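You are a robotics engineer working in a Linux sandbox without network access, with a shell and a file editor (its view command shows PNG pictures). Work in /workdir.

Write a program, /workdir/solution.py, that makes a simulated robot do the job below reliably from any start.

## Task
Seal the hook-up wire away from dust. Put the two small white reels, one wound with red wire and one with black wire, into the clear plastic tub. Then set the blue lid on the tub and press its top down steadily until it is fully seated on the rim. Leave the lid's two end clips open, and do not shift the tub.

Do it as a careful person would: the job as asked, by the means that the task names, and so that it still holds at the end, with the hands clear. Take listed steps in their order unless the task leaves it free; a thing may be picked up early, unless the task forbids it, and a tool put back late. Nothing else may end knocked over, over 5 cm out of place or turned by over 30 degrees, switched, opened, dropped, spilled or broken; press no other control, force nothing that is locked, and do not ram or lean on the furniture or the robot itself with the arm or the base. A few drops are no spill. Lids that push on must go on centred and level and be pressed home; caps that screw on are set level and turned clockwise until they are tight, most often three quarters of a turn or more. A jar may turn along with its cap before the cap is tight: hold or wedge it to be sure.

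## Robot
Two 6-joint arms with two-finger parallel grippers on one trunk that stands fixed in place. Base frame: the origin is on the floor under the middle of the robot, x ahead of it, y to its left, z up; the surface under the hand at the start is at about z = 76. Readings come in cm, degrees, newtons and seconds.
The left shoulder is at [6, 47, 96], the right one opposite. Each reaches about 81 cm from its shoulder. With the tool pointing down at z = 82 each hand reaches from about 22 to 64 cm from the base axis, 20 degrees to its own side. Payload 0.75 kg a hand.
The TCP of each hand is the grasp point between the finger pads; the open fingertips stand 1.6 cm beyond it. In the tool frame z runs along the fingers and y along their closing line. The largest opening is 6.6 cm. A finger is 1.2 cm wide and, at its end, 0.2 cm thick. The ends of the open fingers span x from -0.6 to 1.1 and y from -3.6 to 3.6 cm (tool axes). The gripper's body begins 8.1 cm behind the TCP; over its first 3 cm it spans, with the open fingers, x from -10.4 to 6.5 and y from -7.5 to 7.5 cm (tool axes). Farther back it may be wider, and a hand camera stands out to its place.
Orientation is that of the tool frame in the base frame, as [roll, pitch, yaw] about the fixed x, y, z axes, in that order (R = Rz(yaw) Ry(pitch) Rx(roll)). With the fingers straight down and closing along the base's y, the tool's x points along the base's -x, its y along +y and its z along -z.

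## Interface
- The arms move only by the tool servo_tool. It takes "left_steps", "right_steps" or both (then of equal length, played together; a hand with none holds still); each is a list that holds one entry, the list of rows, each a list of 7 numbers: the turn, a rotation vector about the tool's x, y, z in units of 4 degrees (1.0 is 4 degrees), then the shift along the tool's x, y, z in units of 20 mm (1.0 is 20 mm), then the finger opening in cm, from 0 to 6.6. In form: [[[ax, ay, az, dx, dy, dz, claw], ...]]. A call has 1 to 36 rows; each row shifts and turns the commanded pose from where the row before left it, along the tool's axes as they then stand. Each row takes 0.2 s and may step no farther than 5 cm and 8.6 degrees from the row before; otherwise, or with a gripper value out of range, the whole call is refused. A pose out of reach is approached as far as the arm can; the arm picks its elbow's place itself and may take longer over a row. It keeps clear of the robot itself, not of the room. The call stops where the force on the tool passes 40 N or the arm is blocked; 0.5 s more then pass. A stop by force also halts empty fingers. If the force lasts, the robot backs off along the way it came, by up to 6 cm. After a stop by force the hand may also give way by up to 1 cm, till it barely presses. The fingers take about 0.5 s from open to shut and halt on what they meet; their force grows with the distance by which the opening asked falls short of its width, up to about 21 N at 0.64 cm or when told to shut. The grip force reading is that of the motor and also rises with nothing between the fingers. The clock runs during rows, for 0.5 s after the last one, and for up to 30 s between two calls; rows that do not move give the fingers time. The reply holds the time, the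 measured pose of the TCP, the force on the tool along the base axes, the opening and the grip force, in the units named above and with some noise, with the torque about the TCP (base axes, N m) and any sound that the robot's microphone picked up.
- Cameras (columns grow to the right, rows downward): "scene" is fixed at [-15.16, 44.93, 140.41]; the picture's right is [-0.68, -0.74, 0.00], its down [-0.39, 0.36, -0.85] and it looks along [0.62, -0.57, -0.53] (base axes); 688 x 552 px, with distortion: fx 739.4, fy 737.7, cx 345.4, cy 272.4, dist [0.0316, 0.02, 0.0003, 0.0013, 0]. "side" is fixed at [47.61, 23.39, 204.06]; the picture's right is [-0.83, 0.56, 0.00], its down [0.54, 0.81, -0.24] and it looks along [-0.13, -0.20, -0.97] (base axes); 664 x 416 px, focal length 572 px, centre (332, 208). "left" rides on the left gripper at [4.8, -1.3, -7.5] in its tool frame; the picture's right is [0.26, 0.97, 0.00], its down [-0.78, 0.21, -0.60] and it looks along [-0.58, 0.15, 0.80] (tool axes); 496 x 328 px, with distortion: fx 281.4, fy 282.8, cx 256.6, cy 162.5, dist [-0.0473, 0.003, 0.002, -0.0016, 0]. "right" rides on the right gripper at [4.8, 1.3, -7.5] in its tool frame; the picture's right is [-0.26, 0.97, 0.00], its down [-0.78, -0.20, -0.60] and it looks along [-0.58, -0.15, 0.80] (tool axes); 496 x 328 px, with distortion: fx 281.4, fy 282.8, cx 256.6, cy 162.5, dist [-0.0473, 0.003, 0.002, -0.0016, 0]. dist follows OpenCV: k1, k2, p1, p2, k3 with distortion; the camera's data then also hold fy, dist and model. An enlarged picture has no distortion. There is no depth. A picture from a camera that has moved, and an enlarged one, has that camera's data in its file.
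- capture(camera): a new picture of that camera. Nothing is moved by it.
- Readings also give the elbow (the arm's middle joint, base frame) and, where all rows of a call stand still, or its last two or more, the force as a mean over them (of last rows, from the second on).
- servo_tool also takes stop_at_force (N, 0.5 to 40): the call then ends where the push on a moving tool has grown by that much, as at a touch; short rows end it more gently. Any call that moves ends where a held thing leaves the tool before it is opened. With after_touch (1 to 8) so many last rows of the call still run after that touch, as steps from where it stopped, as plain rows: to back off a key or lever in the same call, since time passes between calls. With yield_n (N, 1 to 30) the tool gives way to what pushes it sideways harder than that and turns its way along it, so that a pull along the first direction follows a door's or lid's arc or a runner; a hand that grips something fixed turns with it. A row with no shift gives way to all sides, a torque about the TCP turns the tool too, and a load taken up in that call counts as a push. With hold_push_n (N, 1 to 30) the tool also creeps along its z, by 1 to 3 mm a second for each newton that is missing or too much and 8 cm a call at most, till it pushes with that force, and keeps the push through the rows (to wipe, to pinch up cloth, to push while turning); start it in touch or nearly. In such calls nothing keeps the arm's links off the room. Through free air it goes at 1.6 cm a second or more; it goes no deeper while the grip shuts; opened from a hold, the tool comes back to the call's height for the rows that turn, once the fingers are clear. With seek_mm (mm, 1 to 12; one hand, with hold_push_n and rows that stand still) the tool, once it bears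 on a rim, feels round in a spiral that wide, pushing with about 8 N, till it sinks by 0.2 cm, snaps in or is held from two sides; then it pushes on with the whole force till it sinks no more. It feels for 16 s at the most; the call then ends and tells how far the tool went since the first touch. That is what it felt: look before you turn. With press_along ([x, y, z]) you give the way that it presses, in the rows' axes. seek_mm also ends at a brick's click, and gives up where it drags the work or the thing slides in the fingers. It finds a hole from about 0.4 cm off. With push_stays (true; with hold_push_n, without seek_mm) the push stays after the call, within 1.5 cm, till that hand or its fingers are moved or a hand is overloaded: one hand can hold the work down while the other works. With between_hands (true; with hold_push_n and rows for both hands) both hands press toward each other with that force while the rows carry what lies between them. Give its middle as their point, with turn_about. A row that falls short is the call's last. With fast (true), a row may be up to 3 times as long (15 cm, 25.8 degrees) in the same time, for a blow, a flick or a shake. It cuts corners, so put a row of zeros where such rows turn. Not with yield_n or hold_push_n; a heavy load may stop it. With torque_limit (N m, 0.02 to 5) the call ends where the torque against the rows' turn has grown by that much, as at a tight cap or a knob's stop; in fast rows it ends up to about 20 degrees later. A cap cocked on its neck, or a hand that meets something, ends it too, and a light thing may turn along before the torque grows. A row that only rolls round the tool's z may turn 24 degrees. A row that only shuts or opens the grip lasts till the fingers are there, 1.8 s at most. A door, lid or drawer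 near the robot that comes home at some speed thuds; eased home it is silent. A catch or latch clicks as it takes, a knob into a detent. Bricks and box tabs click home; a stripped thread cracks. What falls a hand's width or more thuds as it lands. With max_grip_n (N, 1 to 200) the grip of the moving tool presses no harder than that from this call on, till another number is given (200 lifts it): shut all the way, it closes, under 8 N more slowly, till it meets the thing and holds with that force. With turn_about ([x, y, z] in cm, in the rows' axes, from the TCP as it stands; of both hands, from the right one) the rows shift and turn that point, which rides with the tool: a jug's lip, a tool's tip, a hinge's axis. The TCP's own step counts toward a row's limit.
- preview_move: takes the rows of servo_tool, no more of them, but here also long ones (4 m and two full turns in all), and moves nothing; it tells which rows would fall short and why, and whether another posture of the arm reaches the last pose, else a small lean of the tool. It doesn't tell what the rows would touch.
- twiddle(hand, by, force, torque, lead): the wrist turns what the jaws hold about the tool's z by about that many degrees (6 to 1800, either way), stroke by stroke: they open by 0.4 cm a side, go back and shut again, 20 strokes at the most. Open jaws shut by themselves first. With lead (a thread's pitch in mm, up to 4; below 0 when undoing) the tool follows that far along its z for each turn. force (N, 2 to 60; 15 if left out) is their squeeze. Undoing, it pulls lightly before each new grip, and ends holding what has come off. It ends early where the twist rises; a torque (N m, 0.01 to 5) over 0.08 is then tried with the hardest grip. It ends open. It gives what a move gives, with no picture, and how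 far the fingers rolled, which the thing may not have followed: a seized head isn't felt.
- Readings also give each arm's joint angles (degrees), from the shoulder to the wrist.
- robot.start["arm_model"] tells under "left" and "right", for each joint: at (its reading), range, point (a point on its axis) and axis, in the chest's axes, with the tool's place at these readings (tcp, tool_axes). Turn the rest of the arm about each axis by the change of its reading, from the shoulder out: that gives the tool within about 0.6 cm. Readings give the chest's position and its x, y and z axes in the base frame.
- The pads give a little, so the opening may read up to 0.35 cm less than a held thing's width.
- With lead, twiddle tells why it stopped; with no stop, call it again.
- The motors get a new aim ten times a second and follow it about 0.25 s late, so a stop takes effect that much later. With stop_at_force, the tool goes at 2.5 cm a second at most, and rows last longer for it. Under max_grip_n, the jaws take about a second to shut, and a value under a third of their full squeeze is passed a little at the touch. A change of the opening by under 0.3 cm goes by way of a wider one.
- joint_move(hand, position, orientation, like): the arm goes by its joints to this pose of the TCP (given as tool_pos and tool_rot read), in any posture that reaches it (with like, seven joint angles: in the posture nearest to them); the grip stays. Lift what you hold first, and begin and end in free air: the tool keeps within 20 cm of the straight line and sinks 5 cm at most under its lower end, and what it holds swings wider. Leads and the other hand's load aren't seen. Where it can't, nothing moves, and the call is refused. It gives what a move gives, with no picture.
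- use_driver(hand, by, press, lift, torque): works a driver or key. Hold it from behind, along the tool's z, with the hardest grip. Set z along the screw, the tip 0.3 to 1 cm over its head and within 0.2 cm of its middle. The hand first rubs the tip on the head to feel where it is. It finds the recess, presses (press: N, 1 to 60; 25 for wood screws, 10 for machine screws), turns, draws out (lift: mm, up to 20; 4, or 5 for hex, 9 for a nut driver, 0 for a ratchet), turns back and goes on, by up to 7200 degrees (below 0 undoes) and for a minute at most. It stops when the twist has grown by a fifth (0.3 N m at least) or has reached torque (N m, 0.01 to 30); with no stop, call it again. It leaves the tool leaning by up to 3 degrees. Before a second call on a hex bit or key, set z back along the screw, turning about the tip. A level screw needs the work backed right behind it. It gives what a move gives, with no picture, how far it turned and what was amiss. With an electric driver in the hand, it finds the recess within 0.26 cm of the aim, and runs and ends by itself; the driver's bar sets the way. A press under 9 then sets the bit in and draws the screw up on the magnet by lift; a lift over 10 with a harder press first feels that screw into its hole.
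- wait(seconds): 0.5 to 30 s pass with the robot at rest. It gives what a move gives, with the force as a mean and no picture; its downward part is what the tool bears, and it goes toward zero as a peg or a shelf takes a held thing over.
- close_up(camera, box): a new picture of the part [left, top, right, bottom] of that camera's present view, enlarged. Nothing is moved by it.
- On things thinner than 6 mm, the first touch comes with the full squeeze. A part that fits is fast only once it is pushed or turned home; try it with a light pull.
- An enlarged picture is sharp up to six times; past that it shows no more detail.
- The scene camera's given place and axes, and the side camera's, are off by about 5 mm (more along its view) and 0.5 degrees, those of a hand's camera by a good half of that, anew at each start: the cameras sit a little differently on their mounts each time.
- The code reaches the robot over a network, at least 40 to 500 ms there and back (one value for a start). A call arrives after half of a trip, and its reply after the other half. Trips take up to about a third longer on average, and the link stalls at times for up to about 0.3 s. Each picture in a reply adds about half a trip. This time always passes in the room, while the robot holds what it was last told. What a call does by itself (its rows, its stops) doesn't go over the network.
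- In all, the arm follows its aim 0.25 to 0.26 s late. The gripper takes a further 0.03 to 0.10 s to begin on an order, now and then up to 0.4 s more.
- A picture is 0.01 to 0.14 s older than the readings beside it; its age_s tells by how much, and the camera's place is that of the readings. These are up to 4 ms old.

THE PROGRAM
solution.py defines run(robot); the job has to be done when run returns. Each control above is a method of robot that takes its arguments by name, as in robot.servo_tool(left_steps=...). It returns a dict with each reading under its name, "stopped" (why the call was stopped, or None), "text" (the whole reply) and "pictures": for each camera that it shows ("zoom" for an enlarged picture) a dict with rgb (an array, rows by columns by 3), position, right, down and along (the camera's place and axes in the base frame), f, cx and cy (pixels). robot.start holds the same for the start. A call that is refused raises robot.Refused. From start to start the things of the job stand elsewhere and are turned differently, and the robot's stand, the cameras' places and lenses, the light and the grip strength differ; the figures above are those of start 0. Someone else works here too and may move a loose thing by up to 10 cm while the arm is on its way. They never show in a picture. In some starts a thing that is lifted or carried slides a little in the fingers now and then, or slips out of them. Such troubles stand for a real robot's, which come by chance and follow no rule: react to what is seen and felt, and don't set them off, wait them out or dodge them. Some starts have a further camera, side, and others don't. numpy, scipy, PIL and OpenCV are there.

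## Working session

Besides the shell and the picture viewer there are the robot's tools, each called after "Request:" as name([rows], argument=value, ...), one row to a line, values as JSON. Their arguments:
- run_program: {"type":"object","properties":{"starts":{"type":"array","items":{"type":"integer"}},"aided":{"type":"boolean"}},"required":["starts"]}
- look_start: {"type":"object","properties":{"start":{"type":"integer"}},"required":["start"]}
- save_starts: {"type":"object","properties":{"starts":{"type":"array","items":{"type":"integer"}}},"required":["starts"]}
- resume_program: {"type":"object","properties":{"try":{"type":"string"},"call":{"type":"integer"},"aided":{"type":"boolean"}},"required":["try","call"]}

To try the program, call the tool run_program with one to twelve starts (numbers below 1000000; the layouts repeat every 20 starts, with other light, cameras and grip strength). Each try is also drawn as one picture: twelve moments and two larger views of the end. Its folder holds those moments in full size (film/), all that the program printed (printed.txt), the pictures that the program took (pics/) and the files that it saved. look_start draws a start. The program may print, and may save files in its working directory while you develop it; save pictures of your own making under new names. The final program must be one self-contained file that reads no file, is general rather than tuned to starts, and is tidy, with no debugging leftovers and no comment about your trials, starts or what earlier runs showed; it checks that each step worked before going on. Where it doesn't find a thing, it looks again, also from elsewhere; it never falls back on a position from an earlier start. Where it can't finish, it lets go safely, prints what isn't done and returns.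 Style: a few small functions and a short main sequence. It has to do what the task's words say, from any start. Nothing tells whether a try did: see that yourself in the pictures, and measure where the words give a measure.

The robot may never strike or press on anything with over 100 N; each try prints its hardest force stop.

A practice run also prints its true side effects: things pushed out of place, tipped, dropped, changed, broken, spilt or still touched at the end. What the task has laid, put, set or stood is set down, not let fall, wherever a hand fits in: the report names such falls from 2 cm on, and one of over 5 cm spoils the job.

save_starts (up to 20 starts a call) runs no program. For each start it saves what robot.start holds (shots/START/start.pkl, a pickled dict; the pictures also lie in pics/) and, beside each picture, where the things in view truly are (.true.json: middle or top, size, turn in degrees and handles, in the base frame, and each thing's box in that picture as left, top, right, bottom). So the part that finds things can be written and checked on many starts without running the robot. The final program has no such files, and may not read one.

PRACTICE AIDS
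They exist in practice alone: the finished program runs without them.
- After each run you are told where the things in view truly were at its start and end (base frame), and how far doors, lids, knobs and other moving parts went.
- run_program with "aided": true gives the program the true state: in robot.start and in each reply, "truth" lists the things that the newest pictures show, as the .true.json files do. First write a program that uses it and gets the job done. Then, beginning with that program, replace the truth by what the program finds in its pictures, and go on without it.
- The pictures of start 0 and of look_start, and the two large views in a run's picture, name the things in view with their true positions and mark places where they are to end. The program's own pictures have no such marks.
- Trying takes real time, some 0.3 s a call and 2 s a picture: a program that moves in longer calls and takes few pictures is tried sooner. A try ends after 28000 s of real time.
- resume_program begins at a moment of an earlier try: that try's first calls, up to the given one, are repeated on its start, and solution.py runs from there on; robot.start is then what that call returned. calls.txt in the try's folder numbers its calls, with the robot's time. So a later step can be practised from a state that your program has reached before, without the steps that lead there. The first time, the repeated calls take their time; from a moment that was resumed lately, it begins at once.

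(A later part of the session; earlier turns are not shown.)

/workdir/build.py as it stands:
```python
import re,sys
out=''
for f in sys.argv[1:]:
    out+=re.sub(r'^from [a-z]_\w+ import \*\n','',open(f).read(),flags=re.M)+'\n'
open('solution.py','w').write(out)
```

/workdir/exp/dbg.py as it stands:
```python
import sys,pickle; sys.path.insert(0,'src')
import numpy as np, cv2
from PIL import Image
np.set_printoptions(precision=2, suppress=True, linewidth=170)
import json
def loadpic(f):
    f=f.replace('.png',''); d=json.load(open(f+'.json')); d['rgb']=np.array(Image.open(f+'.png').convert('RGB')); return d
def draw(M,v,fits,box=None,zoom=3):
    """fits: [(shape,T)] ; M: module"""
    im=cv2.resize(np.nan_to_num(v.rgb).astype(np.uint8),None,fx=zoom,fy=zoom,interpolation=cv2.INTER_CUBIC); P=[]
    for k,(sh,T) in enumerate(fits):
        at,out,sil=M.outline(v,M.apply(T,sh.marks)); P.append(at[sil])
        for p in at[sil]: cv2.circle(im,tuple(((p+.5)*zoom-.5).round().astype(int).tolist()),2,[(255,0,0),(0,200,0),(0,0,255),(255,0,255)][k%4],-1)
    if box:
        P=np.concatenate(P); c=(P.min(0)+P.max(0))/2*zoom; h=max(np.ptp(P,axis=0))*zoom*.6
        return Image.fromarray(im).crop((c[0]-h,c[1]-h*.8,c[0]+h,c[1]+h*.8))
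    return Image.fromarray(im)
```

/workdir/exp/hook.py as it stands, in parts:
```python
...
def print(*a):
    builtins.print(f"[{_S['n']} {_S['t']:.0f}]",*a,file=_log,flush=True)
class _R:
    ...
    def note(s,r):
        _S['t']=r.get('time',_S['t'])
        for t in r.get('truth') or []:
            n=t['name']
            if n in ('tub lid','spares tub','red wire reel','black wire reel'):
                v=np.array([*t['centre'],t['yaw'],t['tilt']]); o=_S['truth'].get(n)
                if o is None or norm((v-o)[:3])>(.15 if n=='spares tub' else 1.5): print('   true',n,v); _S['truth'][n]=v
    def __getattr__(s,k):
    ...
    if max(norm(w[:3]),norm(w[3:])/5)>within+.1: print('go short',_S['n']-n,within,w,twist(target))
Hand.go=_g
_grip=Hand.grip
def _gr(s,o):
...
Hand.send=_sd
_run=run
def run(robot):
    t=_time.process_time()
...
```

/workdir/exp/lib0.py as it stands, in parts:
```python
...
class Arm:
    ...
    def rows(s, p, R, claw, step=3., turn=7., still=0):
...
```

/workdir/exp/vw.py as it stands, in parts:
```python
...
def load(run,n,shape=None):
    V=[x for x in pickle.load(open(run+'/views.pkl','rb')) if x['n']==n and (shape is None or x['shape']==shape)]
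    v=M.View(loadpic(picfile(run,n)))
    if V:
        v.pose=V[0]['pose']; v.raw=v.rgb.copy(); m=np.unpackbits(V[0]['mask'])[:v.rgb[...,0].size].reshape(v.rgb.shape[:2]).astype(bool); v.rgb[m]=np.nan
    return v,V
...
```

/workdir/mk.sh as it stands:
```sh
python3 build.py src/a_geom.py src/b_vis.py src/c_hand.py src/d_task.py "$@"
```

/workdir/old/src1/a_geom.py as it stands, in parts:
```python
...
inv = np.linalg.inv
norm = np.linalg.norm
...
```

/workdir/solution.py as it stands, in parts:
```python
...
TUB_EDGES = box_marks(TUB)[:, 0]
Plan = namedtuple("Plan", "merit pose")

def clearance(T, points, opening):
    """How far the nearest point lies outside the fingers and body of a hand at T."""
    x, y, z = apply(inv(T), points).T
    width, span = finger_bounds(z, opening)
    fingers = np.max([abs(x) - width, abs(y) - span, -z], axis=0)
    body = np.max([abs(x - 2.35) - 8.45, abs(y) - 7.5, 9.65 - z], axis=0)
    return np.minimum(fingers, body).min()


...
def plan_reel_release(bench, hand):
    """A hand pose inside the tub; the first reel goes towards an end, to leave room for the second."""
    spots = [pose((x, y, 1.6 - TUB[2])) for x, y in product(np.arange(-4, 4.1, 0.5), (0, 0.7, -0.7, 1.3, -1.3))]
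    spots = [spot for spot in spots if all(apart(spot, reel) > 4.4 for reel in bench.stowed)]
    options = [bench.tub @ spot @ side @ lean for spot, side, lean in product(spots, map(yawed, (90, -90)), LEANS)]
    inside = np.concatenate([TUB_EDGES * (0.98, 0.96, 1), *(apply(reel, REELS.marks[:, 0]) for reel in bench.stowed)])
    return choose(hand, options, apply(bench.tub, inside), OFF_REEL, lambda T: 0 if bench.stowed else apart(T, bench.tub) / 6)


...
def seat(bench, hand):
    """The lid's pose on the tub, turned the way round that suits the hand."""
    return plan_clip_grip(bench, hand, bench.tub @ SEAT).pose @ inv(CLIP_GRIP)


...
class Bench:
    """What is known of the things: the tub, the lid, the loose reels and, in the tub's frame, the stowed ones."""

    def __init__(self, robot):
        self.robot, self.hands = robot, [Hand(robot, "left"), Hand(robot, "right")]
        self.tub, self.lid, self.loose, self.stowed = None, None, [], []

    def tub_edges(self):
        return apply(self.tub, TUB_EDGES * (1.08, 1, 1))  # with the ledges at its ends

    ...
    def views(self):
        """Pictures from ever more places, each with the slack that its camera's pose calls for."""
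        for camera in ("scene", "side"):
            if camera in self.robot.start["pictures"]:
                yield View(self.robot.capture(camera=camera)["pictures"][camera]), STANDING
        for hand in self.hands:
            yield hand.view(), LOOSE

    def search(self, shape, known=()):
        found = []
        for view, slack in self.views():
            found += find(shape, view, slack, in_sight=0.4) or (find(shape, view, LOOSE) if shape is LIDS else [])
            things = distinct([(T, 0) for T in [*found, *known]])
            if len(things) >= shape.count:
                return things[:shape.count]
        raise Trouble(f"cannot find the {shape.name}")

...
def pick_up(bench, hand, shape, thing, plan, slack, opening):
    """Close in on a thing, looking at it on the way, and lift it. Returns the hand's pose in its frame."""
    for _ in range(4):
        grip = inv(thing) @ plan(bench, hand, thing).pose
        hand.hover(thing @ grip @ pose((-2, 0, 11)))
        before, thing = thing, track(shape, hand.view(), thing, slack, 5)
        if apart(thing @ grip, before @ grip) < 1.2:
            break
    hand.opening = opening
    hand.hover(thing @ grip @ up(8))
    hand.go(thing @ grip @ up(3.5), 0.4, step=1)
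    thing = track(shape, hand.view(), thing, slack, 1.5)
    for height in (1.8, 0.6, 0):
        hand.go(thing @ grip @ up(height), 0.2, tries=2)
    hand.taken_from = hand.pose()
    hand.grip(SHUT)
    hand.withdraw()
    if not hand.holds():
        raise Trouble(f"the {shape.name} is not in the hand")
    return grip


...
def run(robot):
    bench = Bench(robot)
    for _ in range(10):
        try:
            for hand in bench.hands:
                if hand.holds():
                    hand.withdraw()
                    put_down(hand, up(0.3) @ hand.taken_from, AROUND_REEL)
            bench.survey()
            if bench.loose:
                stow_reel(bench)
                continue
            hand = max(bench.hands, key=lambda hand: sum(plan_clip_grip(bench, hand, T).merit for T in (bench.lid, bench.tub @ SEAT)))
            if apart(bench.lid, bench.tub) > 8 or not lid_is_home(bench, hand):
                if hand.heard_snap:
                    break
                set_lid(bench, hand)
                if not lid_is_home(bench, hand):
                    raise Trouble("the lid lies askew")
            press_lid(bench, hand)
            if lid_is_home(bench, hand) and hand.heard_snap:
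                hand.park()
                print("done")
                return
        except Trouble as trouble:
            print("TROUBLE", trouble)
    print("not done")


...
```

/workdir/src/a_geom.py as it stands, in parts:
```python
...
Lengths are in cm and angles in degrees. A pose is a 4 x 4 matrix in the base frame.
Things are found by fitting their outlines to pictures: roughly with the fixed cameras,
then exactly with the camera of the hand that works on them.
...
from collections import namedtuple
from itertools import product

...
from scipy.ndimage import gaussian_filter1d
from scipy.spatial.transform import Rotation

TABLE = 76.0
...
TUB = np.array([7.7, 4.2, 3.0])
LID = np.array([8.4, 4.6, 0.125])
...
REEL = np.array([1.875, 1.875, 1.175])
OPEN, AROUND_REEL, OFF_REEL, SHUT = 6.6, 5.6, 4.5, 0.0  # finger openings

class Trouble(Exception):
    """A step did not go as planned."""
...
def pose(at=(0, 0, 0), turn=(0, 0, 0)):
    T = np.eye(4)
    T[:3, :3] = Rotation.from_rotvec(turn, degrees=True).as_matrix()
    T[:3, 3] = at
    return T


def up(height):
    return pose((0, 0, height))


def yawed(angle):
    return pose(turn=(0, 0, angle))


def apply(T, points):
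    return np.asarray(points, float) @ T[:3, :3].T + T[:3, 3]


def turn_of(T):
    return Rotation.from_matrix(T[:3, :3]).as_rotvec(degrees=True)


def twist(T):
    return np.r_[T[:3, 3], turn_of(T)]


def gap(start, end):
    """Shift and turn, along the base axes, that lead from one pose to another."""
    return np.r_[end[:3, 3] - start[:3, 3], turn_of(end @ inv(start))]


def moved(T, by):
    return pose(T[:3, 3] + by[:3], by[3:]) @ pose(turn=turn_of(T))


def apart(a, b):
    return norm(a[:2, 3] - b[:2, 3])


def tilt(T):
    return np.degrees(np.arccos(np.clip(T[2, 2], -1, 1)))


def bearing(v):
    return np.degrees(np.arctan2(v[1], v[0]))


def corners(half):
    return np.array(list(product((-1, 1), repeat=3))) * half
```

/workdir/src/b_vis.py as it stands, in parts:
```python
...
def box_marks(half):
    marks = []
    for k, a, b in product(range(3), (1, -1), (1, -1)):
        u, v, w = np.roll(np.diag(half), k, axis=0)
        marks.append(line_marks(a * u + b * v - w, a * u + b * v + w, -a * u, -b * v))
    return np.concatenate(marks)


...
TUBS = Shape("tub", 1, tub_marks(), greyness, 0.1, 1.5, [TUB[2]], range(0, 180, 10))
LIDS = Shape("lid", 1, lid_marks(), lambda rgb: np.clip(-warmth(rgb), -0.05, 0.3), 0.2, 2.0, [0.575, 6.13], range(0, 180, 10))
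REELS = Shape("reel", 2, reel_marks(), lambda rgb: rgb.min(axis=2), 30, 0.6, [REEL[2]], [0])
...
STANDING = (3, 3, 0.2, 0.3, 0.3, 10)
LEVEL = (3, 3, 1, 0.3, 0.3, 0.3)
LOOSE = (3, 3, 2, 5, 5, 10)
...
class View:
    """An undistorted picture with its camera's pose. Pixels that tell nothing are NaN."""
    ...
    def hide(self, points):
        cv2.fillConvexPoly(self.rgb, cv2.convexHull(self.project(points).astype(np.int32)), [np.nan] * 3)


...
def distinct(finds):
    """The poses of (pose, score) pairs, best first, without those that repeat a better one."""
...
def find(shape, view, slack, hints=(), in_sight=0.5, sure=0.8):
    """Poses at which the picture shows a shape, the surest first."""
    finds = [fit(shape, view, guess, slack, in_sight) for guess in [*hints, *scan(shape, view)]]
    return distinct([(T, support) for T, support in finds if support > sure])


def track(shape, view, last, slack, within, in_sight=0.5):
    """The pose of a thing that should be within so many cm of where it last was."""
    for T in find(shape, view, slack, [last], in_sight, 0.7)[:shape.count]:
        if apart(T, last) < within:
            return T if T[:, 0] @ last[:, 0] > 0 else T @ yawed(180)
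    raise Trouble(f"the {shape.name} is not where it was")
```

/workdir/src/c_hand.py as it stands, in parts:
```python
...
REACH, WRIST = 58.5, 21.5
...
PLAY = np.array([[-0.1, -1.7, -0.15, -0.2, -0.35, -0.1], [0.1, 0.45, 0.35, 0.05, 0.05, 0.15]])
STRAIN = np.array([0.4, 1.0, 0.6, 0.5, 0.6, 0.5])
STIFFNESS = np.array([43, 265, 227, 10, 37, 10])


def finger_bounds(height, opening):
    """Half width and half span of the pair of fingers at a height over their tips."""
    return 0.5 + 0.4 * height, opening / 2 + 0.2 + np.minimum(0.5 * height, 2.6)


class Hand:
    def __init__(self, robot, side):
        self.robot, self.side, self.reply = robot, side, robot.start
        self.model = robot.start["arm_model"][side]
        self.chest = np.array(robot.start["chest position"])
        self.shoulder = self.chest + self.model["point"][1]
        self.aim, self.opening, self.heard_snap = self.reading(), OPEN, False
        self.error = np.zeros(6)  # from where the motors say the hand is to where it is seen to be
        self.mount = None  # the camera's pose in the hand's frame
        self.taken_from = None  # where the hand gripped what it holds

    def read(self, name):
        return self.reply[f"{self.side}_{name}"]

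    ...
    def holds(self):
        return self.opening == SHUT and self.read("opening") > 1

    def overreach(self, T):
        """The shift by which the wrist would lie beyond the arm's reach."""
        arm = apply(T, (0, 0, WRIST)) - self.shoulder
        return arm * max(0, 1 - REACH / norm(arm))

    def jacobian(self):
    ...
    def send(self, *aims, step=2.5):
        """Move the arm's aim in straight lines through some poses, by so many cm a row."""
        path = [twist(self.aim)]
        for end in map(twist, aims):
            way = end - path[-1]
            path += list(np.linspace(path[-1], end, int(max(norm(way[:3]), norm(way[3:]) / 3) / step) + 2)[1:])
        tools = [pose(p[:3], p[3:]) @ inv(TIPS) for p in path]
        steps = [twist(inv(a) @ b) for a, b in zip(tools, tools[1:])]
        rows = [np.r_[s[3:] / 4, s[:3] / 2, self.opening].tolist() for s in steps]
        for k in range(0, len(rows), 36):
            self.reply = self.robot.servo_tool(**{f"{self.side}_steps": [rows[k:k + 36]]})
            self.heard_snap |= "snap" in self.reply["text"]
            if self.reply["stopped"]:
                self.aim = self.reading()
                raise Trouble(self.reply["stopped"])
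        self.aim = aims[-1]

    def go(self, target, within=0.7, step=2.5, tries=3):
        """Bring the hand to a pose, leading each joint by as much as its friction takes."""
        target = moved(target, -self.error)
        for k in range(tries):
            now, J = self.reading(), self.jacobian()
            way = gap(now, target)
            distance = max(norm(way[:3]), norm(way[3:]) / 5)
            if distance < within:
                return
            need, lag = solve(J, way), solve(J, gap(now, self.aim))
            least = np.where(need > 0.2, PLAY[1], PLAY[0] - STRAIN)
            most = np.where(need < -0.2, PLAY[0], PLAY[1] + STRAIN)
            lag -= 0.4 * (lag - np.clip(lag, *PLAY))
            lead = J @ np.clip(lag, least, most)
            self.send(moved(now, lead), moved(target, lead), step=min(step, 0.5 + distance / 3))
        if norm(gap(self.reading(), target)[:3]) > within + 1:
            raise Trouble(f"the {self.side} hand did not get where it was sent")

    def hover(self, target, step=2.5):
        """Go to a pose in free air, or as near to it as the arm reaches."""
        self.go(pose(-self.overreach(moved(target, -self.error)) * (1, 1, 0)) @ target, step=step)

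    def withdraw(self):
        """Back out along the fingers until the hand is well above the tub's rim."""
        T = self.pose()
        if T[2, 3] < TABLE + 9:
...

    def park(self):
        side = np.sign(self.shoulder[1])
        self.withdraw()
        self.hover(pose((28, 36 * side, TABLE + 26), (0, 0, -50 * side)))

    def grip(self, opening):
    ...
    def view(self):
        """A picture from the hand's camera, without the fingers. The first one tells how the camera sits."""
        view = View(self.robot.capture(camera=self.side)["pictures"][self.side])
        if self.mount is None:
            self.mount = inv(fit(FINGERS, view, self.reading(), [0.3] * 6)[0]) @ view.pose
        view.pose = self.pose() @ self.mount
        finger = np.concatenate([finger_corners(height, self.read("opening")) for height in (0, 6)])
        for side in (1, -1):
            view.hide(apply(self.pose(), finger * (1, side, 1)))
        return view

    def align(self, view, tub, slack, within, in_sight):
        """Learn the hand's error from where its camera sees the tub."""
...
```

```bash
cd /workdir && cp src/d_task.py old/d_task_013.py && cp src/c_hand.py old/c_hand_013.py && python3 - <<'E'
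s=open('src/c_hand.py').read()
s=s.replace('''        self.shoulder = self.chest + self.model["point"][1]
''','''        self.shoulder = self.chest + self.model["point"][1]
        self.outward = np.sign(self.shoulder[1])
''')
s=s.replace('''        self.taken_from = None  # where the hand gripped what it holds

''','''        self.taken_from = None  # the hand's pose and the thing's outline when it was gripped

    def call(self, control, **arguments):
        reply = getattr(self.robot, control)(**arguments)
        self.heard_snap |= "snap" in reply["text"]
        return reply

''')
s=s.replace('''    def overreach(self, T):
        """The shift by which the wrist would lie beyond the arm's reach."""
        arm = apply(T, (0, 0, WRIST)) - self.shoulder
        return arm * max(0, 1 - REACH / norm(arm))
''','''    def arm(self, T):
        """From the shoulder to the wrist of a hand at T."""
        return apply(T, (0, 0, WRIST)) - self.shoulder
''')
s=s.replace('''            self.reply = self.robot.servo_tool(**{f"{self.side}_steps": [rows[k:k + 36]]})
            self.heard_snap |= "snap" in self.reply["text"]
''','''            self.reply = self.call("servo_tool", **{f"{self.side}_steps": [rows[k:k + 36]]})
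''')
s=s.replace('''            need, lag = solve(J, way), solve(J, gap(now, self.aim))
            least = np.where(need > 0.2, PLAY[1], PLAY[0] - STRAIN)
            most = np.where(need < -0.2, PLAY[0], PLAY[1] + STRAIN)
            lag -= 0.4 * (lag - np.clip(lag, *PLAY))
            lead = J @ np.clip(lag, least, most)
''','''            lead, spread = gap(now, self.aim), (J * np.ptp(PLAY, axis=0) ** 2).T
            need, lag = solve(J, way), spread @ solve(J @ spread + WANDER, lead)
            least = np.where(need > 0.2, PLAY[1], PLAY[0] - STRAIN)
            most = np.where(need < -0.2, PLAY[0], PLAY[1] + STRAIN)
            lead += J @ (np.clip(0.6 * lag + 0.4 * np.clip(lag, *PLAY), least, most) - lag)
''')
s=s.replace('''STIFFNESS = np.array([43, 265, 227, 10, 37, 10])
''','''STIFFNESS = np.array([43, 265, 227, 10, 37, 10])
WANDER = np.diag([0.1, 0.1, 0.1, 0.05, 0.05, 0.05]) ** 2  # of the hand about its aim, apart from friction
''')
s=s.replace('''        self.go(pose(-self.overreach(moved(target, -self.error)) * (1, 1, 0)) @ target, step=step)
''','''        arm = self.arm(moved(target, -self.error))
        self.go(pose(arm * (1, 1, 0) * min(0, REACH / norm(arm) - 1)) @ target, step=step)
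''')
s=s.replace('''    def park(self):
        side = np.sign(self.shoulder[1])
        self.withdraw()
        self.hover(pose((28, 36 * side, TABLE + 26), (0, 0, -50 * side)))
''','''    def park(self, x=28, y=36, yaw=-50):
        self.withdraw()
        self.go(pose((x, y * self.outward, TABLE + 26), (0, 0, yaw * self.outward)), 2.5)
''')
s=s.replace('''self.robot.capture(camera=self.side)["pictures"]''','''self.call("capture", camera=self.side)["pictures"]''')
open('src/c_hand.py','w').write(s)
E
cat > src/d_task.py <<'E'
from c_hand import *
# ---------------------------------------------------------------- planning

CLIP_GRIP = pose((-9.63, 0, -0.26), (0, -15, 0))  # across an end clip, in the lid's frame
LEANS = [pose(turn=(x, y, 0)) for x in (0, 12, -12, 24, -24) for y in (0, -10, -20, -28) if np.hypot(x, y) < 32]
SEAT = up(TUB[2] + LID[2])  # the seated lid, in the tub's frame
TUB_EDGES = box_marks(TUB)[:, 0]
Plan = namedtuple("Plan", "merit pose")


def clearance(T, points, opening):
    """How far the nearest point lies outside the fingers and body of a hand at T."""
    x, y, z = apply(inv(T), points).T
    width, span = finger_bounds(z, opening)
    fingers = np.max([abs(x) - width, abs(y) - span, -z], axis=0)
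    body = np.max([abs(x - 2.35) - 8.45, abs(y) - 7.5, 9.65 - z], axis=0)
    return np.minimum(fingers, body).min()


def choose(hand, options, obstacles, opening, liking=lambda T: 0):
    """The best of some hand poses: in easy reach, clear of the obstacles, upright and facing away from the shoulder."""
    def merit(T):
        facing = abs((bearing(T[:, 0]) - bearing(hand.arm(T)) + 180) % 360 - 180)
        if facing > 115 or abs(bearing(T[:, 0])) > 165:
            return -np.inf
        stretch = sum(np.interp(norm(hand.arm(T @ up(h))) - REACH, (-10, 0, 99), (0, 0.06, 99)) for h in (0, 7))
        return 1 - np.exp(-clearance(T, obstacles, opening)) - stretch - tilt(T) / 200 - facing / 2000 + liking(T)

    return max((Plan(merit(T), T) for T in options), key=lambda plan: plan.merit)


def plan_reel_grip(bench, hand, reel):
    options = [pose(reel[:3, 3], (0, 0, yaw)) @ pose(turn=(0, lean, 0)) @ up(-0.05)
               for yaw in range(0, 360, 10) for lean in (0, 10, -10, -20, -30)]
    others = [apply(other, REELS.marks[:, 0]) for other in bench.loose if apart(other, reel) > 3]
    obstacles = np.concatenate([bench.tub_edges(), apply(bench.lid, LIDS.marks[:, 0]), *others])
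    return choose(hand, options, obstacles, AROUND_REEL)


def plan_reel_release(bench, hand):
    """A hand pose inside the tub; the first reel goes towards an end, to leave room for the second."""
    spots = [pose((x, y, 2.2 - TUB[2])) for x, y in product(np.arange(-4.5, 4.6, 0.5), (0, 0.7, -0.7, 1.3, -1.3))]
    spots = [spot for spot in spots if all(apart(spot, reel) > 4.2 for reel in bench.stowed)]
    options = [bench.tub @ spot @ side @ lean for spot, side, lean in product(spots, map(yawed, (90, -90)), LEANS)]
    inside = np.concatenate([TUB_EDGES * (0.97, 0.95, 1), *(apply(reel, REELS.marks[:, 0]) for reel in bench.stowed)])
    return choose(hand, options, apply(bench.tub, inside), OFF_REEL, lambda T: 0 if bench.stowed else apart(T, bench.tub) / 3)


def plan_clip_grip(bench, hand, lid):
    return choose(hand, [lid @ yawed(yaw) @ CLIP_GRIP for yaw in (0, 180)], bench.tub_edges(), OPEN)


def plan_seat(bench, hand):
    """The lid's pose on the tub, turned the way round that suits the hand."""
    return plan_clip_grip(bench, hand, bench.tub @ SEAT).pose @ inv(CLIP_GRIP)


# ---------------------------------------------------------------- the bench

class Bench:
    """What is known of the things: the tub, the lid, the loose reels and, in the tub's frame, the stowed ones."""

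    def __init__(self, robot):
        self.robot, self.hands = robot, [Hand(robot, "left"), Hand(robot, "right")]
        self.tub, self.lid, self.loose, self.stowed = None, None, [], []

    def tub_edges(self):
        return apply(self.tub, TUB_EDGES * (1.08, 1, 1))  # with the ledges at its ends

    def lid_snapped(self):
        return any(hand.heard_snap for hand in self.hands)

    def views(self):
        """Pictures from ever more places, each with the slack that its camera's pose calls for."""
        for camera in ("scene", "side"):
            if camera in self.robot.start["pictures"]:
                yield View(self.hands[0].call("capture", camera=camera)["pictures"][camera]), STANDING
        for lookout, hand in product([(28, 36, -50), (38, 20, -100), (36, 40, 30)], self.hands):
            hand.park(*lookout)
            view = hand.view()
            hand.park()
            yield view, LOOSE

    def search(self, shape, known=()):
        found = []
        for view, slack in self.views():
            found += find(shape, view, slack, in_sight=0.4) or (find(shape, view, LOOSE) if shape is LIDS else [])
            things = distinct([(T, 0) for T in [*found, *known]])
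            if len(things) >= shape.count:
                return things[:shape.count]
        raise Trouble(f"cannot find the {shape.name}")

    def find_tub(self):
        tub = standing(self.search(TUBS)[0], TUB)
        self.tub = tub if self.tub is None else turned_like(tub, self.tub)

    def survey(self):
        self.find_tub()
        self.lid = self.search(LIDS)[0]
        reels = [standing(T, REEL) for T in self.search(REELS, [self.tub @ T for T in self.stowed])]
        self.loose = [T for T in reels if not is_in(T, self.tub)]
        self.stowed = [inv(self.tub) @ T for T in reels if is_in(T, self.tub)]


def standing(T, half):
    return pose((*T[:2, 3], TABLE + half[2]), (0, 0, bearing(T[:, 0])))


def is_in(reel, tub):
    return np.all(abs((inv(tub) @ reel)[:2, 3]) < TUB[:2])


# ---------------------------------------------------------------- handling

def inspect_tub(bench, hand, height=7):
    """Look into the open tub, align the hand with it and note where the reels lie in it."""
    hand.grip(OPEN)
    hand.hover(plan_seat(bench, hand) @ up(height) @ CLIP_GRIP)
    view = hand.view()
    hand.align(view, bench.tub, LOOSE, 6, 0.3)
    seen = [inv(bench.tub) @ T for T in find(REELS, view, STANDING) if is_in(T, bench.tub)]
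    bench.stowed = distinct([(T, 0) for T in seen + bench.stowed])[:len(bench.stowed)]


def pick_up(bench, hand, shape, thing, plan, slack, opening):
    """Close in on a thing, looking at it on the way, and lift it. Returns the hand's pose in its frame."""
    for _ in range(4):
        grip = inv(thing) @ plan(bench, hand, thing).pose
        hand.hover(thing @ grip @ pose((-2, 0, 11)))
        before, thing = thing, track(shape, hand.view(), thing, slack, 5)
        if apart(thing @ grip, before @ grip) < 1.2:
            break
    hand.grip(opening)
    hand.hover(thing @ grip @ up(8))
    hand.go(thing @ grip @ up(3.5), 0.4, step=1)
    thing = track(shape, hand.view(), thing, slack, 1.5)
    for height in (1.8, 0.6, 0):
        hand.go(thing @ grip @ up(height), 0.2, tries=2)
    hand.taken_from = hand.pose(), apply(thing, shape.marks[:, 0])
    hand.grip(SHUT)
    hand.withdraw()
    if not hand.holds():
        raise Trouble(f"the {shape.name} is not in the hand")
    return grip


def put_down(hand, target, opening):
    hand.hover(target @ up(9), step=1.5)
    for height in (6, 3, 1.2, 0):
        hand.go(target @ up(height), 0.3, step=0.7, tries=2)
    hand.grip(opening)
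    hand.withdraw()


def put_back(bench, hand):
    """Set a thing down where it came from, or beside that if the tub has come too near."""
    spot, outline = hand.taken_from
    room, aside = min(3, cdist(outline, bench.tub_edges()).min() - 1), pose()
    hand.withdraw()
    hand.hover(spot @ up(11), step=1.5)
    with suppress(Trouble):
        bench.find_tub()
    while cdist(apply(aside, outline), bench.tub_edges()).min() < room:
        aside[1, 3] += hand.outward
    put_down(hand, up(0.3) @ aside @ spot, AROUND_REEL)


def clear_hands(bench):
    for hand in bench.hands:
        if hand.holds():
            put_back(bench, hand)
        hand.park()
        hand.grip(OPEN)


# ---------------------------------------------------------------- the reels

def pass_reel(bench, hand, reel):
    """Stand a reel on the lid, where the other hand reaches it."""
    inspect_tub(bench, hand)
    pick_up(bench, hand, REELS, reel, plan_reel_grip, LEVEL, AROUND_REEL)
    put_down(hand, plan_reel_grip(bench, hand, up(1.2) @ standing(bench.lid, REEL)).pose, AROUND_REEL)


def stow_reel(bench, hand, reel):
    inspect_tub(bench, hand)
    release = plan_reel_release(bench, hand).pose
    grip = pick_up(bench, hand, REELS, reel, plan_reel_grip, LEVEL, AROUND_REEL)
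    hand.hover(pose(bench.tub[:3, 3], turn_of(release)) @ pose((-5, 0, 10.5)), step=1.5)
    view = hand.view()
    grip = inv(track(REELS, view, hand.pose() @ inv(grip), LOOSE, 2)) @ hand.pose()
    view.hide(apply(hand.pose() @ inv(grip), corners(REEL)))
    hand.align(view, bench.tub, LEVEL, 3, 0.25)
    reel = release @ inv(grip)
    lowest = reel[2, 3] - REEL[2] * reel[2, 2] - REEL[0] * norm(reel[:2, 2])
    put_down(hand, up(TABLE + 0.9 - lowest) @ release, OFF_REEL)
    bench.stowed.append(inv(bench.tub) @ standing(reel, REEL))
    inspect_tub(bench, hand)


def move_next_reel(bench):
    """Stow the reel that is hardest to stow, or pass it on if the hand that reaches it hardly reaches the tub."""
    def ease(hand, reel):
        return min(plan_reel_grip(bench, hand, reel).merit, releases[hand])

    releases = {hand: plan_reel_release(bench, hand).merit for hand in bench.hands}
    jobs = [(max(bench.hands, key=lambda hand: ease(hand, reel)), reel) for reel in bench.loose]
    hand, reel = min(jobs, key=lambda job: releases[job[0]])
    nearer = max(bench.hands, key=lambda hand: plan_reel_grip(bench, hand, reel).merit)
    if ease(hand, reel) < 0.15 and releases[nearer] < max(releases.values()) - 0.3 and apart(reel, bench.lid) > 4:
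        pass_reel(bench, nearer, reel)
    else:
        stow_reel(bench, hand, reel)


def stow_reels(bench):
    for _ in range(6):
        clear_hands(bench)
        bench.survey()
        if not bench.loose:
            return
        move_next_reel(bench)
    raise Trouble("a reel stays outside the tub")


# ---------------------------------------------------------------- the lid

def set_lid(bench, hand):
    """Carry the lid by a clip, dip its far corner into the tub, slide that home and lower the rest."""
    if apart(bench.lid, bench.tub) > 8:
        inspect_tub(bench, hand, 3)
    grip = pick_up(bench, hand, LIDS, bench.lid, plan_clip_grip, LOOSE, OPEN)
    seat, grip = plan_seat(bench, hand), CLIP_GRIP
    far = np.sign(hand.arm(seat @ grip) @ seat[:3, 1])
    slant = (-2.5 * far, 3, 0)
    hand.hover(seat @ up(6) @ grip, step=1.2)
    for height in (3.4, 1.8):
        hand.go(seat @ pose((-0.4, -0.4 * far, height), slant) @ grip, 0.3, step=0.7)
        view = hand.view()
        hand.align(view, bench.tub, LEVEL, 1.5, 0.15)
        grip = inv(track(LIDS, view, hand.pose() @ inv(grip), LOOSE, 3, 0.4)) @ hand.pose()
    for shift, height, tries in ((-0.4, 1.2, 2), (-0.4, 0.55, 1), (0.05, 0.45, 1), (0.05, 0, 1)):
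        hand.go(seat @ pose((shift, shift * far, height), slant) @ grip, 0.15, step=0.25, tries=tries)
    hand.grip(OPEN)
    hand.withdraw()
    bench.lid = seat


def check_lid(bench, hand):
    """Make sure that the lid lies level and centred on the tub."""
    seat = plan_seat(bench, hand)
    hand.grip(OPEN)
    hand.hover(seat @ up(5) @ CLIP_GRIP)
    bench.lid = track(LIDS, hand.view(), seat, LOOSE, 1.5)
    if tilt(bench.lid) > 6:
        raise Trouble("the lid lies askew")


def press_lid(bench, hand):
    """Press the lid's middle with the shut fingers. The aim leads each joint so that the push stays vertical."""
    top = pose((*bench.lid[:2, 3], TABLE + 2 * TUB[2] + 0.7), (0, 0, bearing(hand.pose()[:, 0])))
    start = choose(hand, [top @ lean for lean in LEANS], bench.tub_edges(), SHUT).pose
    hand.grip(SHUT)
    hand.hover(start @ up(4))
    hand.go(start @ up(1.2), 0.3, step=0.7)
    hand.go(start, 0.3, step=0.5, tries=1)
    J, rest = hand.jacobian(), hand.aim
    per_newton = -J @ np.degrees(np.degrees(J[2]) / 100 / STIFFNESS)
    for force in (10, 17, 23, 28, 33):
        hand.send(moved(rest, force * per_newton), step=0.2)
        hand.call("wait", seconds=1.5)
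        if bench.lid_snapped() and force > 20:
            break
    hand.send(moved(rest, -22 * per_newton), step=0.4)
    hand.withdraw()
    if not bench.lid_snapped():
        raise Trouble("the lid did not snap home")


def close_tub(bench):
    stow_reels(bench)
    hand = max(bench.hands, key=lambda hand: min(plan_clip_grip(bench, hand, T).merit for T in (bench.lid, bench.tub @ SEAT)))
    if not bench.lid_snapped():
        set_lid(bench, hand)
    check_lid(bench, hand)
    press_lid(bench, hand)
    check_lid(bench, hand)


# ---------------------------------------------------------------- the job

def manage(bench, step, tries):
    """Whether a step came to its end within so many tries."""
    for _ in range(tries):
        try:
            step(bench)
            return True
        except (Trouble, bench.robot.Refused) as trouble:
            print(f"{step.__name__}: {trouble}")
    return False


def run(robot):
    bench = Bench(robot)
    if not manage(bench, stow_reels, 8):
        print("Not done: the reels are not both in the tub, and the lid is not on.")
    elif not manage(bench, close_tub, 8):
        print("Not done: the lid is not seated on the tub.")
    if not manage(bench, clear_hands, 3):
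        print("Not done: the hands are not clear.")
E
python3 - <<'E'
s=open('/workdir/src/b_vis.py').read()
s=s.replace("return T if T[:, 0] @ last[:, 0] > 0 else T @ yawed(180)","return turned_like(T, last)")
open('/workdir/src/b_vis.py','w').write(s)
s=open('/workdir/src/a_geom.py').read()
s=s.replace('''def tilt(T):''','''def turned_like(T, other):
    """The pose of a thing with two like ends, taken the same way round as another."""
    return T if T[:, 0] @ other[:, 0] > 0 else T @ yawed(180)


def tilt(T):''').replace("from itertools","from contextlib import suppress\nfrom itertools").replace("from scipy.spatial.transform","from scipy.spatial.distance import cdist\nfrom scipy.spatial.transform")
open('/workdir/src/a_geom.py','w').write(s)
E
cat > exp/p1.py <<'E'
from dbg import *
from d_task import *
import d_task as M
import glob,time,types
def one(i):
    s=pickle.load(open(f'shots/{i}/start.pkl','rb')); T={}
    for f in glob.glob(f'shots/{i}/pics/*.true.json'):
        for t in json.load(open(f))['things']:
            if 'yaw' in t: T[t['name']]=pose(t['centre'],(0,0,t['yaw']))
    b=Bench(types.SimpleNamespace(start=s)); b.tub=T['spares tub']; b.lid=up(.27)@T['tub lid']; b.loose=[T['red wire reel'],T['black wire reel']]
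    line=[f'{i}']
    def st(b,h,reel):
        g=plan_reel_grip(b,h,reel); r=plan_reel_release(b,h); rel=inv(b.tub)@r.pose
        line.append(f'| {h.side[0]} pick m{g.merit:.2f} t{tilt(g.pose):.0f} put m{r.merit:.2f} {rel[0,3]:.1f},{rel[1,3]:.1f} t{tilt(rel):.0f} c{clearance(rel,TUB_EDGES*(.98,.96,1),OFF_REEL):.1f} a{norm(h.arm(r.pose)):.0f}')
        if b.stowed: line.append(f'r{clearance(rel,apply(b.stowed[0],REELS.marks[:,0]),OFF_REEL):.1f}')
        b.stowed.append(pose((*rel[:2,3],-1.65))); b.loose=[x for x in b.loose if x is not reel]
    def ps(b,h,reel):
        line.append(f'| {h.side[0]} PASS'); b.loose=[x if x is not reel else up(.7)@standing(b.lid,REEL) for x in b.loose]
    M.stow_reel=st; M.pass_reel=ps
    while b.loose: move_next_reel(b)
    return ' '.join(line)
import multiprocessing as mp
print('\n'.join(mp.Pool(4).map(one,range(20))))
E
sed -i 's/6.6, 5.6, 4.5, 0.0/6.6, 5.6, 4.3, 0.0/' src/a_geom.py; OMP_NUM_THREADS=1 python3 exp/p1.py
```

```text
0 | r pick m0.96 t0 put m0.91 -4.5,1.3 t31 c-0.3 a58 | l pick m0.92 t0 put m0.57 2.0,0.0 t12 c1.5 a57 r1.5
1 | r pick m0.83 t20 put m1.80 -4.5,1.3 t26 c0.7 a56 | r pick m0.62 t30 put m0.56 1.5,0.7 t10 c1.5 a58 r1.7
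2 | r PASS | l pick m0.88 t0 put m1.86 -4.5,1.3 t26 c0.7 a52 | l pick m0.99 t0 put m0.69 1.5,0.0 t0 c1.8 a56 r1.6
3 | r PASS | l pick m0.94 t0 put m1.86 -4.5,-1.3 t26 c0.7 a51 | l pick m0.88 t10 put m0.69 1.5,0.0 t0 c1.8 a55 r1.6
4 | l pick m0.95 t0 put m1.09 2.5,1.3 t26 c0.7 a59 | r pick m0.95 t0 put m0.31 -3.5,0.7 t16 c0.8 a57 r1.1
5 | r pick m0.87 t0 put m1.03 -2.5,1.3 t26 c0.7 a59 | l pick m0.89 t0 put m0.38 3.5,0.0 t12 c1.0 a58 r1.0
6 | r pick m0.95 t0 put m1.02 -2.0,1.3 t26 c0.7 a58 | l pick m0.96 t0 put m0.32 3.5,-0.7 t12 c0.8 a56 r0.7
7 | r pick m0.94 t0 put m0.85 1.5,-1.3 t26 c0.7 a59 | l pick m0.94 t0 put m0.06 -3.5,0.0 t16 c0.5 a57 r0.3
8 | l pick m0.70 t20 put m1.85 -4.5,-1.3 t26 c0.7 a53 | l pick m0.99 t0 put m0.69 1.5,-0.0 t0 c1.8 a56 r1.6
9 | r pick m0.99 t0 put m0.77 -1.0,1.3 t26 c0.7 a58 | l pick m0.96 t0 put m0.11 4.0,-0.7 t12 c0.4 a57 r0.3
10 | r pick m0.99 t0 put m1.02 2.0,-1.3 t26 c0.7 a58 | l pick m0.98 t0 put m0.23 -4.5,-1.3 t26 c0.7 a57 r0.6
11 | l PASS | r pick m0.83 t0 put m1.86 4.5,-1.3 t26 c0.7 a51 | r pick m0.94 t0 put m0.69 -1.5,0.0 t0 c1.8 a55 r1.6
12 | r pick m0.99 t0 put m1.02 -2.0,1.3 t26 c0.7 a58 | l pick m0.82 t20 put m0.32 3.5,-0.7 t12 c0.8 a56 r0.7
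13 | l pick m0.74 t30 put m1.84 4.5,1.3 t26 c0.7 a54 | l pick m0.85 t10 put m0.67 -1.5,0.0 t0 c1.8 a57 r1.6
14 | l PASS | r pick m0.93 t0 put m1.80 4.5,-1.3 t26 c0.7 a57 | r pick m0.86 t0 put m0.56 -1.5,-0.7 t10 c1.5 a58 r1.7
15 | r PASS | l pick m0.89 t0 put m1.88 4.5,1.3 t26 c0.7 a50 | l pick m0.95 t0 put m0.72 -1.5,0.0 t0 c1.8 a53 r1.6
16 | r pick m0.98 t0 put m0.33 0.0,-1.3 t26 c0.3 a58 | l pick m0.90 t0 put m-0.03 -4.0,1.3 t12 c0.3 a53 r0.1
17 | r pick m0.99 t0 put m1.02 -2.0,1.3 t26 c0.7 a58 | l pick m0.85 t0 put m0.32 3.5,-0.7 t12 c0.8 a56 r0.7
18 | l pick m0.74 t30 put m1.82 4.5,1.3 t26 c0.7 a54 | l pick m0.84 t0 put m0.58 -1.5,-0.7 t0 c1.3 a57 r1.6
19 | l pick m0.81 t20 put m0.67 -0.5,-1.3 t26 c0.7 a58 | r pick m0.74 t20 put m0.02 4.0,1.3 t12 c0.3 a57 r0.3
```

```bash
cd /workdir && python3 - <<'E'
s=open('src/d_task.py').read()
s=s.replace('''    return choose(hand, options, apply(bench.tub, inside), OFF_REEL, lambda T: 0 if bench.stowed else apart(T, bench.tub) / 3)
''','''    return choose(hand, options, apply(bench.tub, inside), OFF_REEL, room_left)
''').replace('''room for the second."""
''','''room for the second."""
    def room_left(T):
        return 0 if bench.stowed else 0.5 - 1.5 * np.exp(-0.35 * abs((inv(bench.tub) @ T)[0, 3]))

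''')
s=s.replace("ease(hand, reel) < 0.15 and releases[nearer] < max(releases.values()) - 0.3","ease(hand, reel) < 0 < max(releases.values())")
open('src/d_task.py','w').write(s)
E
OMP_NUM_THREADS=1 python3 exp/p1.py
```

```text
0 | r PASS | l pick m0.94 t0 put m0.53 3.0,0.0 t12 c1.5 a58 | l pick m0.92 t0 put m0.38 -2.5,-0.7 t0 c0.8 a57 r1.1
1 | r pick m0.83 t20 put m0.48 -4.5,0.0 t24 c0.9 a58 | r pick m0.62 t30 put m0.56 1.5,0.7 t10 c1.5 a58 r1.6
2 | r PASS | l pick m0.88 t0 put m0.57 -3.0,0.0 t12 c1.5 a56 | l pick m0.99 t0 put m0.42 3.0,0.7 t16 c1.0 a56 r1.0
3 | r PASS | l pick m0.94 t0 put m0.57 -3.0,0.0 t12 c1.5 a55 | l pick m0.88 t10 put m0.41 2.5,0.7 t0 c0.8 a54 r1.1
4 | r pick m0.95 t0 put m0.49 -4.5,0.0 t24 c0.9 a58 | r pick m0.68 t30 put m0.58 1.5,0.7 t10 c1.5 a57 r1.6
5 | l pick m0.73 t20 put m0.53 3.0,0.0 t12 c1.5 a58 | l pick m0.89 t0 put m0.38 -2.5,-0.7 t0 c0.8 a57 r1.1
6 | r PASS | l pick m0.94 t0 put m0.56 3.0,0.0 t12 c1.5 a56 | l pick m0.96 t0 put m0.41 -3.0,0.7 t16 c1.0 a57 r1.0
7 | r PASS | l pick m0.94 t0 put m0.49 -4.5,0.0 t24 c0.9 a57 | l pick m0.94 t0 put m0.57 1.5,-0.7 t10 c1.5 a57 r1.6
8 | l pick m0.70 t20 put m0.57 -3.0,-0.0 t12 c1.5 a56 | l pick m0.99 t0 put m0.44 3.0,-0.7 t16 c1.0 a55 r1.0
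9 | l pick m0.68 t30 put m0.56 3.0,-0.0 t12 c1.5 a56 | l pick m0.96 t0 put m0.41 -3.0,0.7 t16 c1.0 a56 r1.0
10 | r PASS | l pick m0.94 t0 put m0.48 -4.5,0.0 t24 c0.9 a58 | l pick m0.98 t0 put m0.43 1.5,0.0 t10 c1.0 a58 r1.6
11 | r pick m0.83 t0 put m0.57 3.0,0.0 t12 c1.5 a55 | l PASS | r pick m0.94 t0 put m0.42 -2.5,0.7 t0 c0.8 a54 r1.1
12 | r PASS | l pick m0.94 t0 put m0.56 3.0,0.0 t12 c1.5 a56 | l pick m0.82 t20 put m0.41 -3.0,0.7 t16 c1.0 a56 r1.0
13 | l pick m0.74 t30 put m0.55 3.0,-0.0 t12 c1.5 a57 | l pick m0.85 t10 put m0.41 -3.0,0.7 t16 c1.0 a57 r1.0
14 | l PASS | r pick m0.93 t0 put m0.42 4.5,-1.3 t26 c0.7 a57 | r pick m0.86 t0 put m0.56 -1.5,-0.7 t10 c1.5 a58 r1.7
15 | r PASS | l pick m0.89 t0 put m0.60 3.0,0.0 t12 c1.5 a53 | l pick m0.95 t0 put m0.49 -3.0,0.0 t12 c1.5 a55 r1.0
16 | r PASS | l pick m0.94 t0 put m0.59 -3.0,0.0 t12 c1.5 a54 | l pick m0.90 t0 put m0.48 3.0,0.0 t12 c1.5 a55 r1.0
17 | r PASS | l pick m0.94 t0 put m0.56 3.0,0.0 t12 c1.5 a56 | l pick m0.85 t0 put m0.41 -3.0,0.7 t16 c1.0 a57 r1.0
18 | l pick m0.74 t30 put m0.53 3.0,0.0 t12 c1.5 a58 | l pick m0.84 t0 put m0.38 -2.5,-0.7 t0 c0.8 a57 r1.1
19 | l PASS | r pick m0.74 t20 put m0.55 3.0,-0.0 t12 c1.5 a57 | r pick m0.94 t0 put m0.40 -3.0,-0.7 t16 c1.0 a57 r1.0
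```

```bash
cd /workdir && sed -i 's/ease(hand, reel) < 0 < max/ease(hand, reel) < -0.25 < max/' src/d_task.py && OMP_NUM_THREADS=1 python3 exp/p1.py | grep -E "^(0|6|7|10|12|16|17|19) " ; python3 - <<'E'
s=open('/workdir/exp/hook.py').read()
s=s.replace('''_run=run
''','''def _trace(name):
    f=globals()[name]
    def g(bench,*a):
        _S['bench']=bench; _S['step']=name; print('STEP',name,*([a[0].side] if a else []))
        try: return f(bench,*a)
        finally:
            _S['step']=None
            if name=='check_lid': print('HOME',twist(inv(turned_like(bench.tub@SEAT,bench.lid))@bench.lid))
    g.__name__=name; globals()[name]=g
for _n in 'pass_reel stow_reel set_lid check_lid press_lid put_back'.split(): _trace(_n)
_run=run
''')
s=s.replace('''Hand.go=_g
''','''    if _S.get('step')=='set_lid' and within==0.15: print('LID',(target@inv(CLIP_GRIP))[:3,:3].T@-w[:3])
Hand.go=_g
''')
s=s.replace('''            return r
        return f''','''            elif 'heard' in r['text']: print('!!',k,[l for l in r['text'].split('\\n') if 'heard' in l])
            if k=='wait': print('PRESS',*[(r[h+'_wrist_force'],r[h+'_tool_pos']) for h in ('left','right') if r[h+'_tool_pos'][2]<90])
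            return r
        return f''')
s=s.replace("(.15 if n=='spares tub' else 1.5)","(.15 if n=='spares tub' or n=='tub lid' and _S.get('step') in ('check_lid','press_lid') else 1.5)")
open('/workdir/exp/hook.py','w').write(s)
E
cat > lg.sh <<'E'
for r in "$@"; do echo "== $r"; grep -E "${PAT:-_reels:|_tub:|_hands:|STEP (pa|st|se|pu)|HOME|LID|PRESS|done|true spares|!!|Error|File}" $r/log.txt | sed -E 's/ +/ /g; s/np.float64//g; s/([0-9]\.[0-9]{2})[0-9]+/\1/g; s/; the commanded pose is now the measured one//; s/\(the readings are from after the stop\)//' | cut -c1-150; done
E
sh mk.sh exp/hook.py
```

```text
0 | r pick m0.96 t0 put m-0.06 2.0,0.7 t20 c0.6 a58 | l pick m0.92 t0 put m0.24 -2.5,-1.3 t0 c0.7 a56 r0.5
6 | r pick m0.95 t0 put m-0.02 -2.0,1.3 t26 c0.7 a58 | l pick m0.96 t0 put m0.32 3.5,-0.7 t12 c0.8 a56 r0.7
7 | r pick m0.94 t0 put m-0.19 1.5,-1.3 t26 c0.7 a59 | l pick m0.94 t0 put m0.06 -3.5,0.0 t16 c0.5 a57 r0.3
10 | r pick m0.99 t0 put m-0.02 2.0,-1.3 t26 c0.7 a58 | l pick m0.98 t0 put m0.23 -4.5,-1.3 t26 c0.7 a57 r0.6
12 | r pick m0.99 t0 put m-0.02 -2.0,1.3 t26 c0.7 a58 | l pick m0.82 t20 put m0.32 3.5,-0.7 t12 c0.8 a56 r0.7
16 | r PASS | l pick m0.94 t0 put m0.59 -3.0,0.0 t12 c1.5 a54 | l pick m0.90 t0 put m0.48 3.0,0.0 t12 c1.5 a55 r1.0
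17 | r pick m0.99 t0 put m-0.02 -2.0,1.3 t26 c0.7 a58 | l pick m0.85 t0 put m0.32 3.5,-0.7 t12 c0.8 a56 r0.7
19 | l PASS | r pick m0.74 t20 put m0.55 3.0,-0.0 t12 c1.5 a57 | r pick m0.94 t0 put m0.40 -3.0,-0.7 t16 c1.0 a57 r1.0
```

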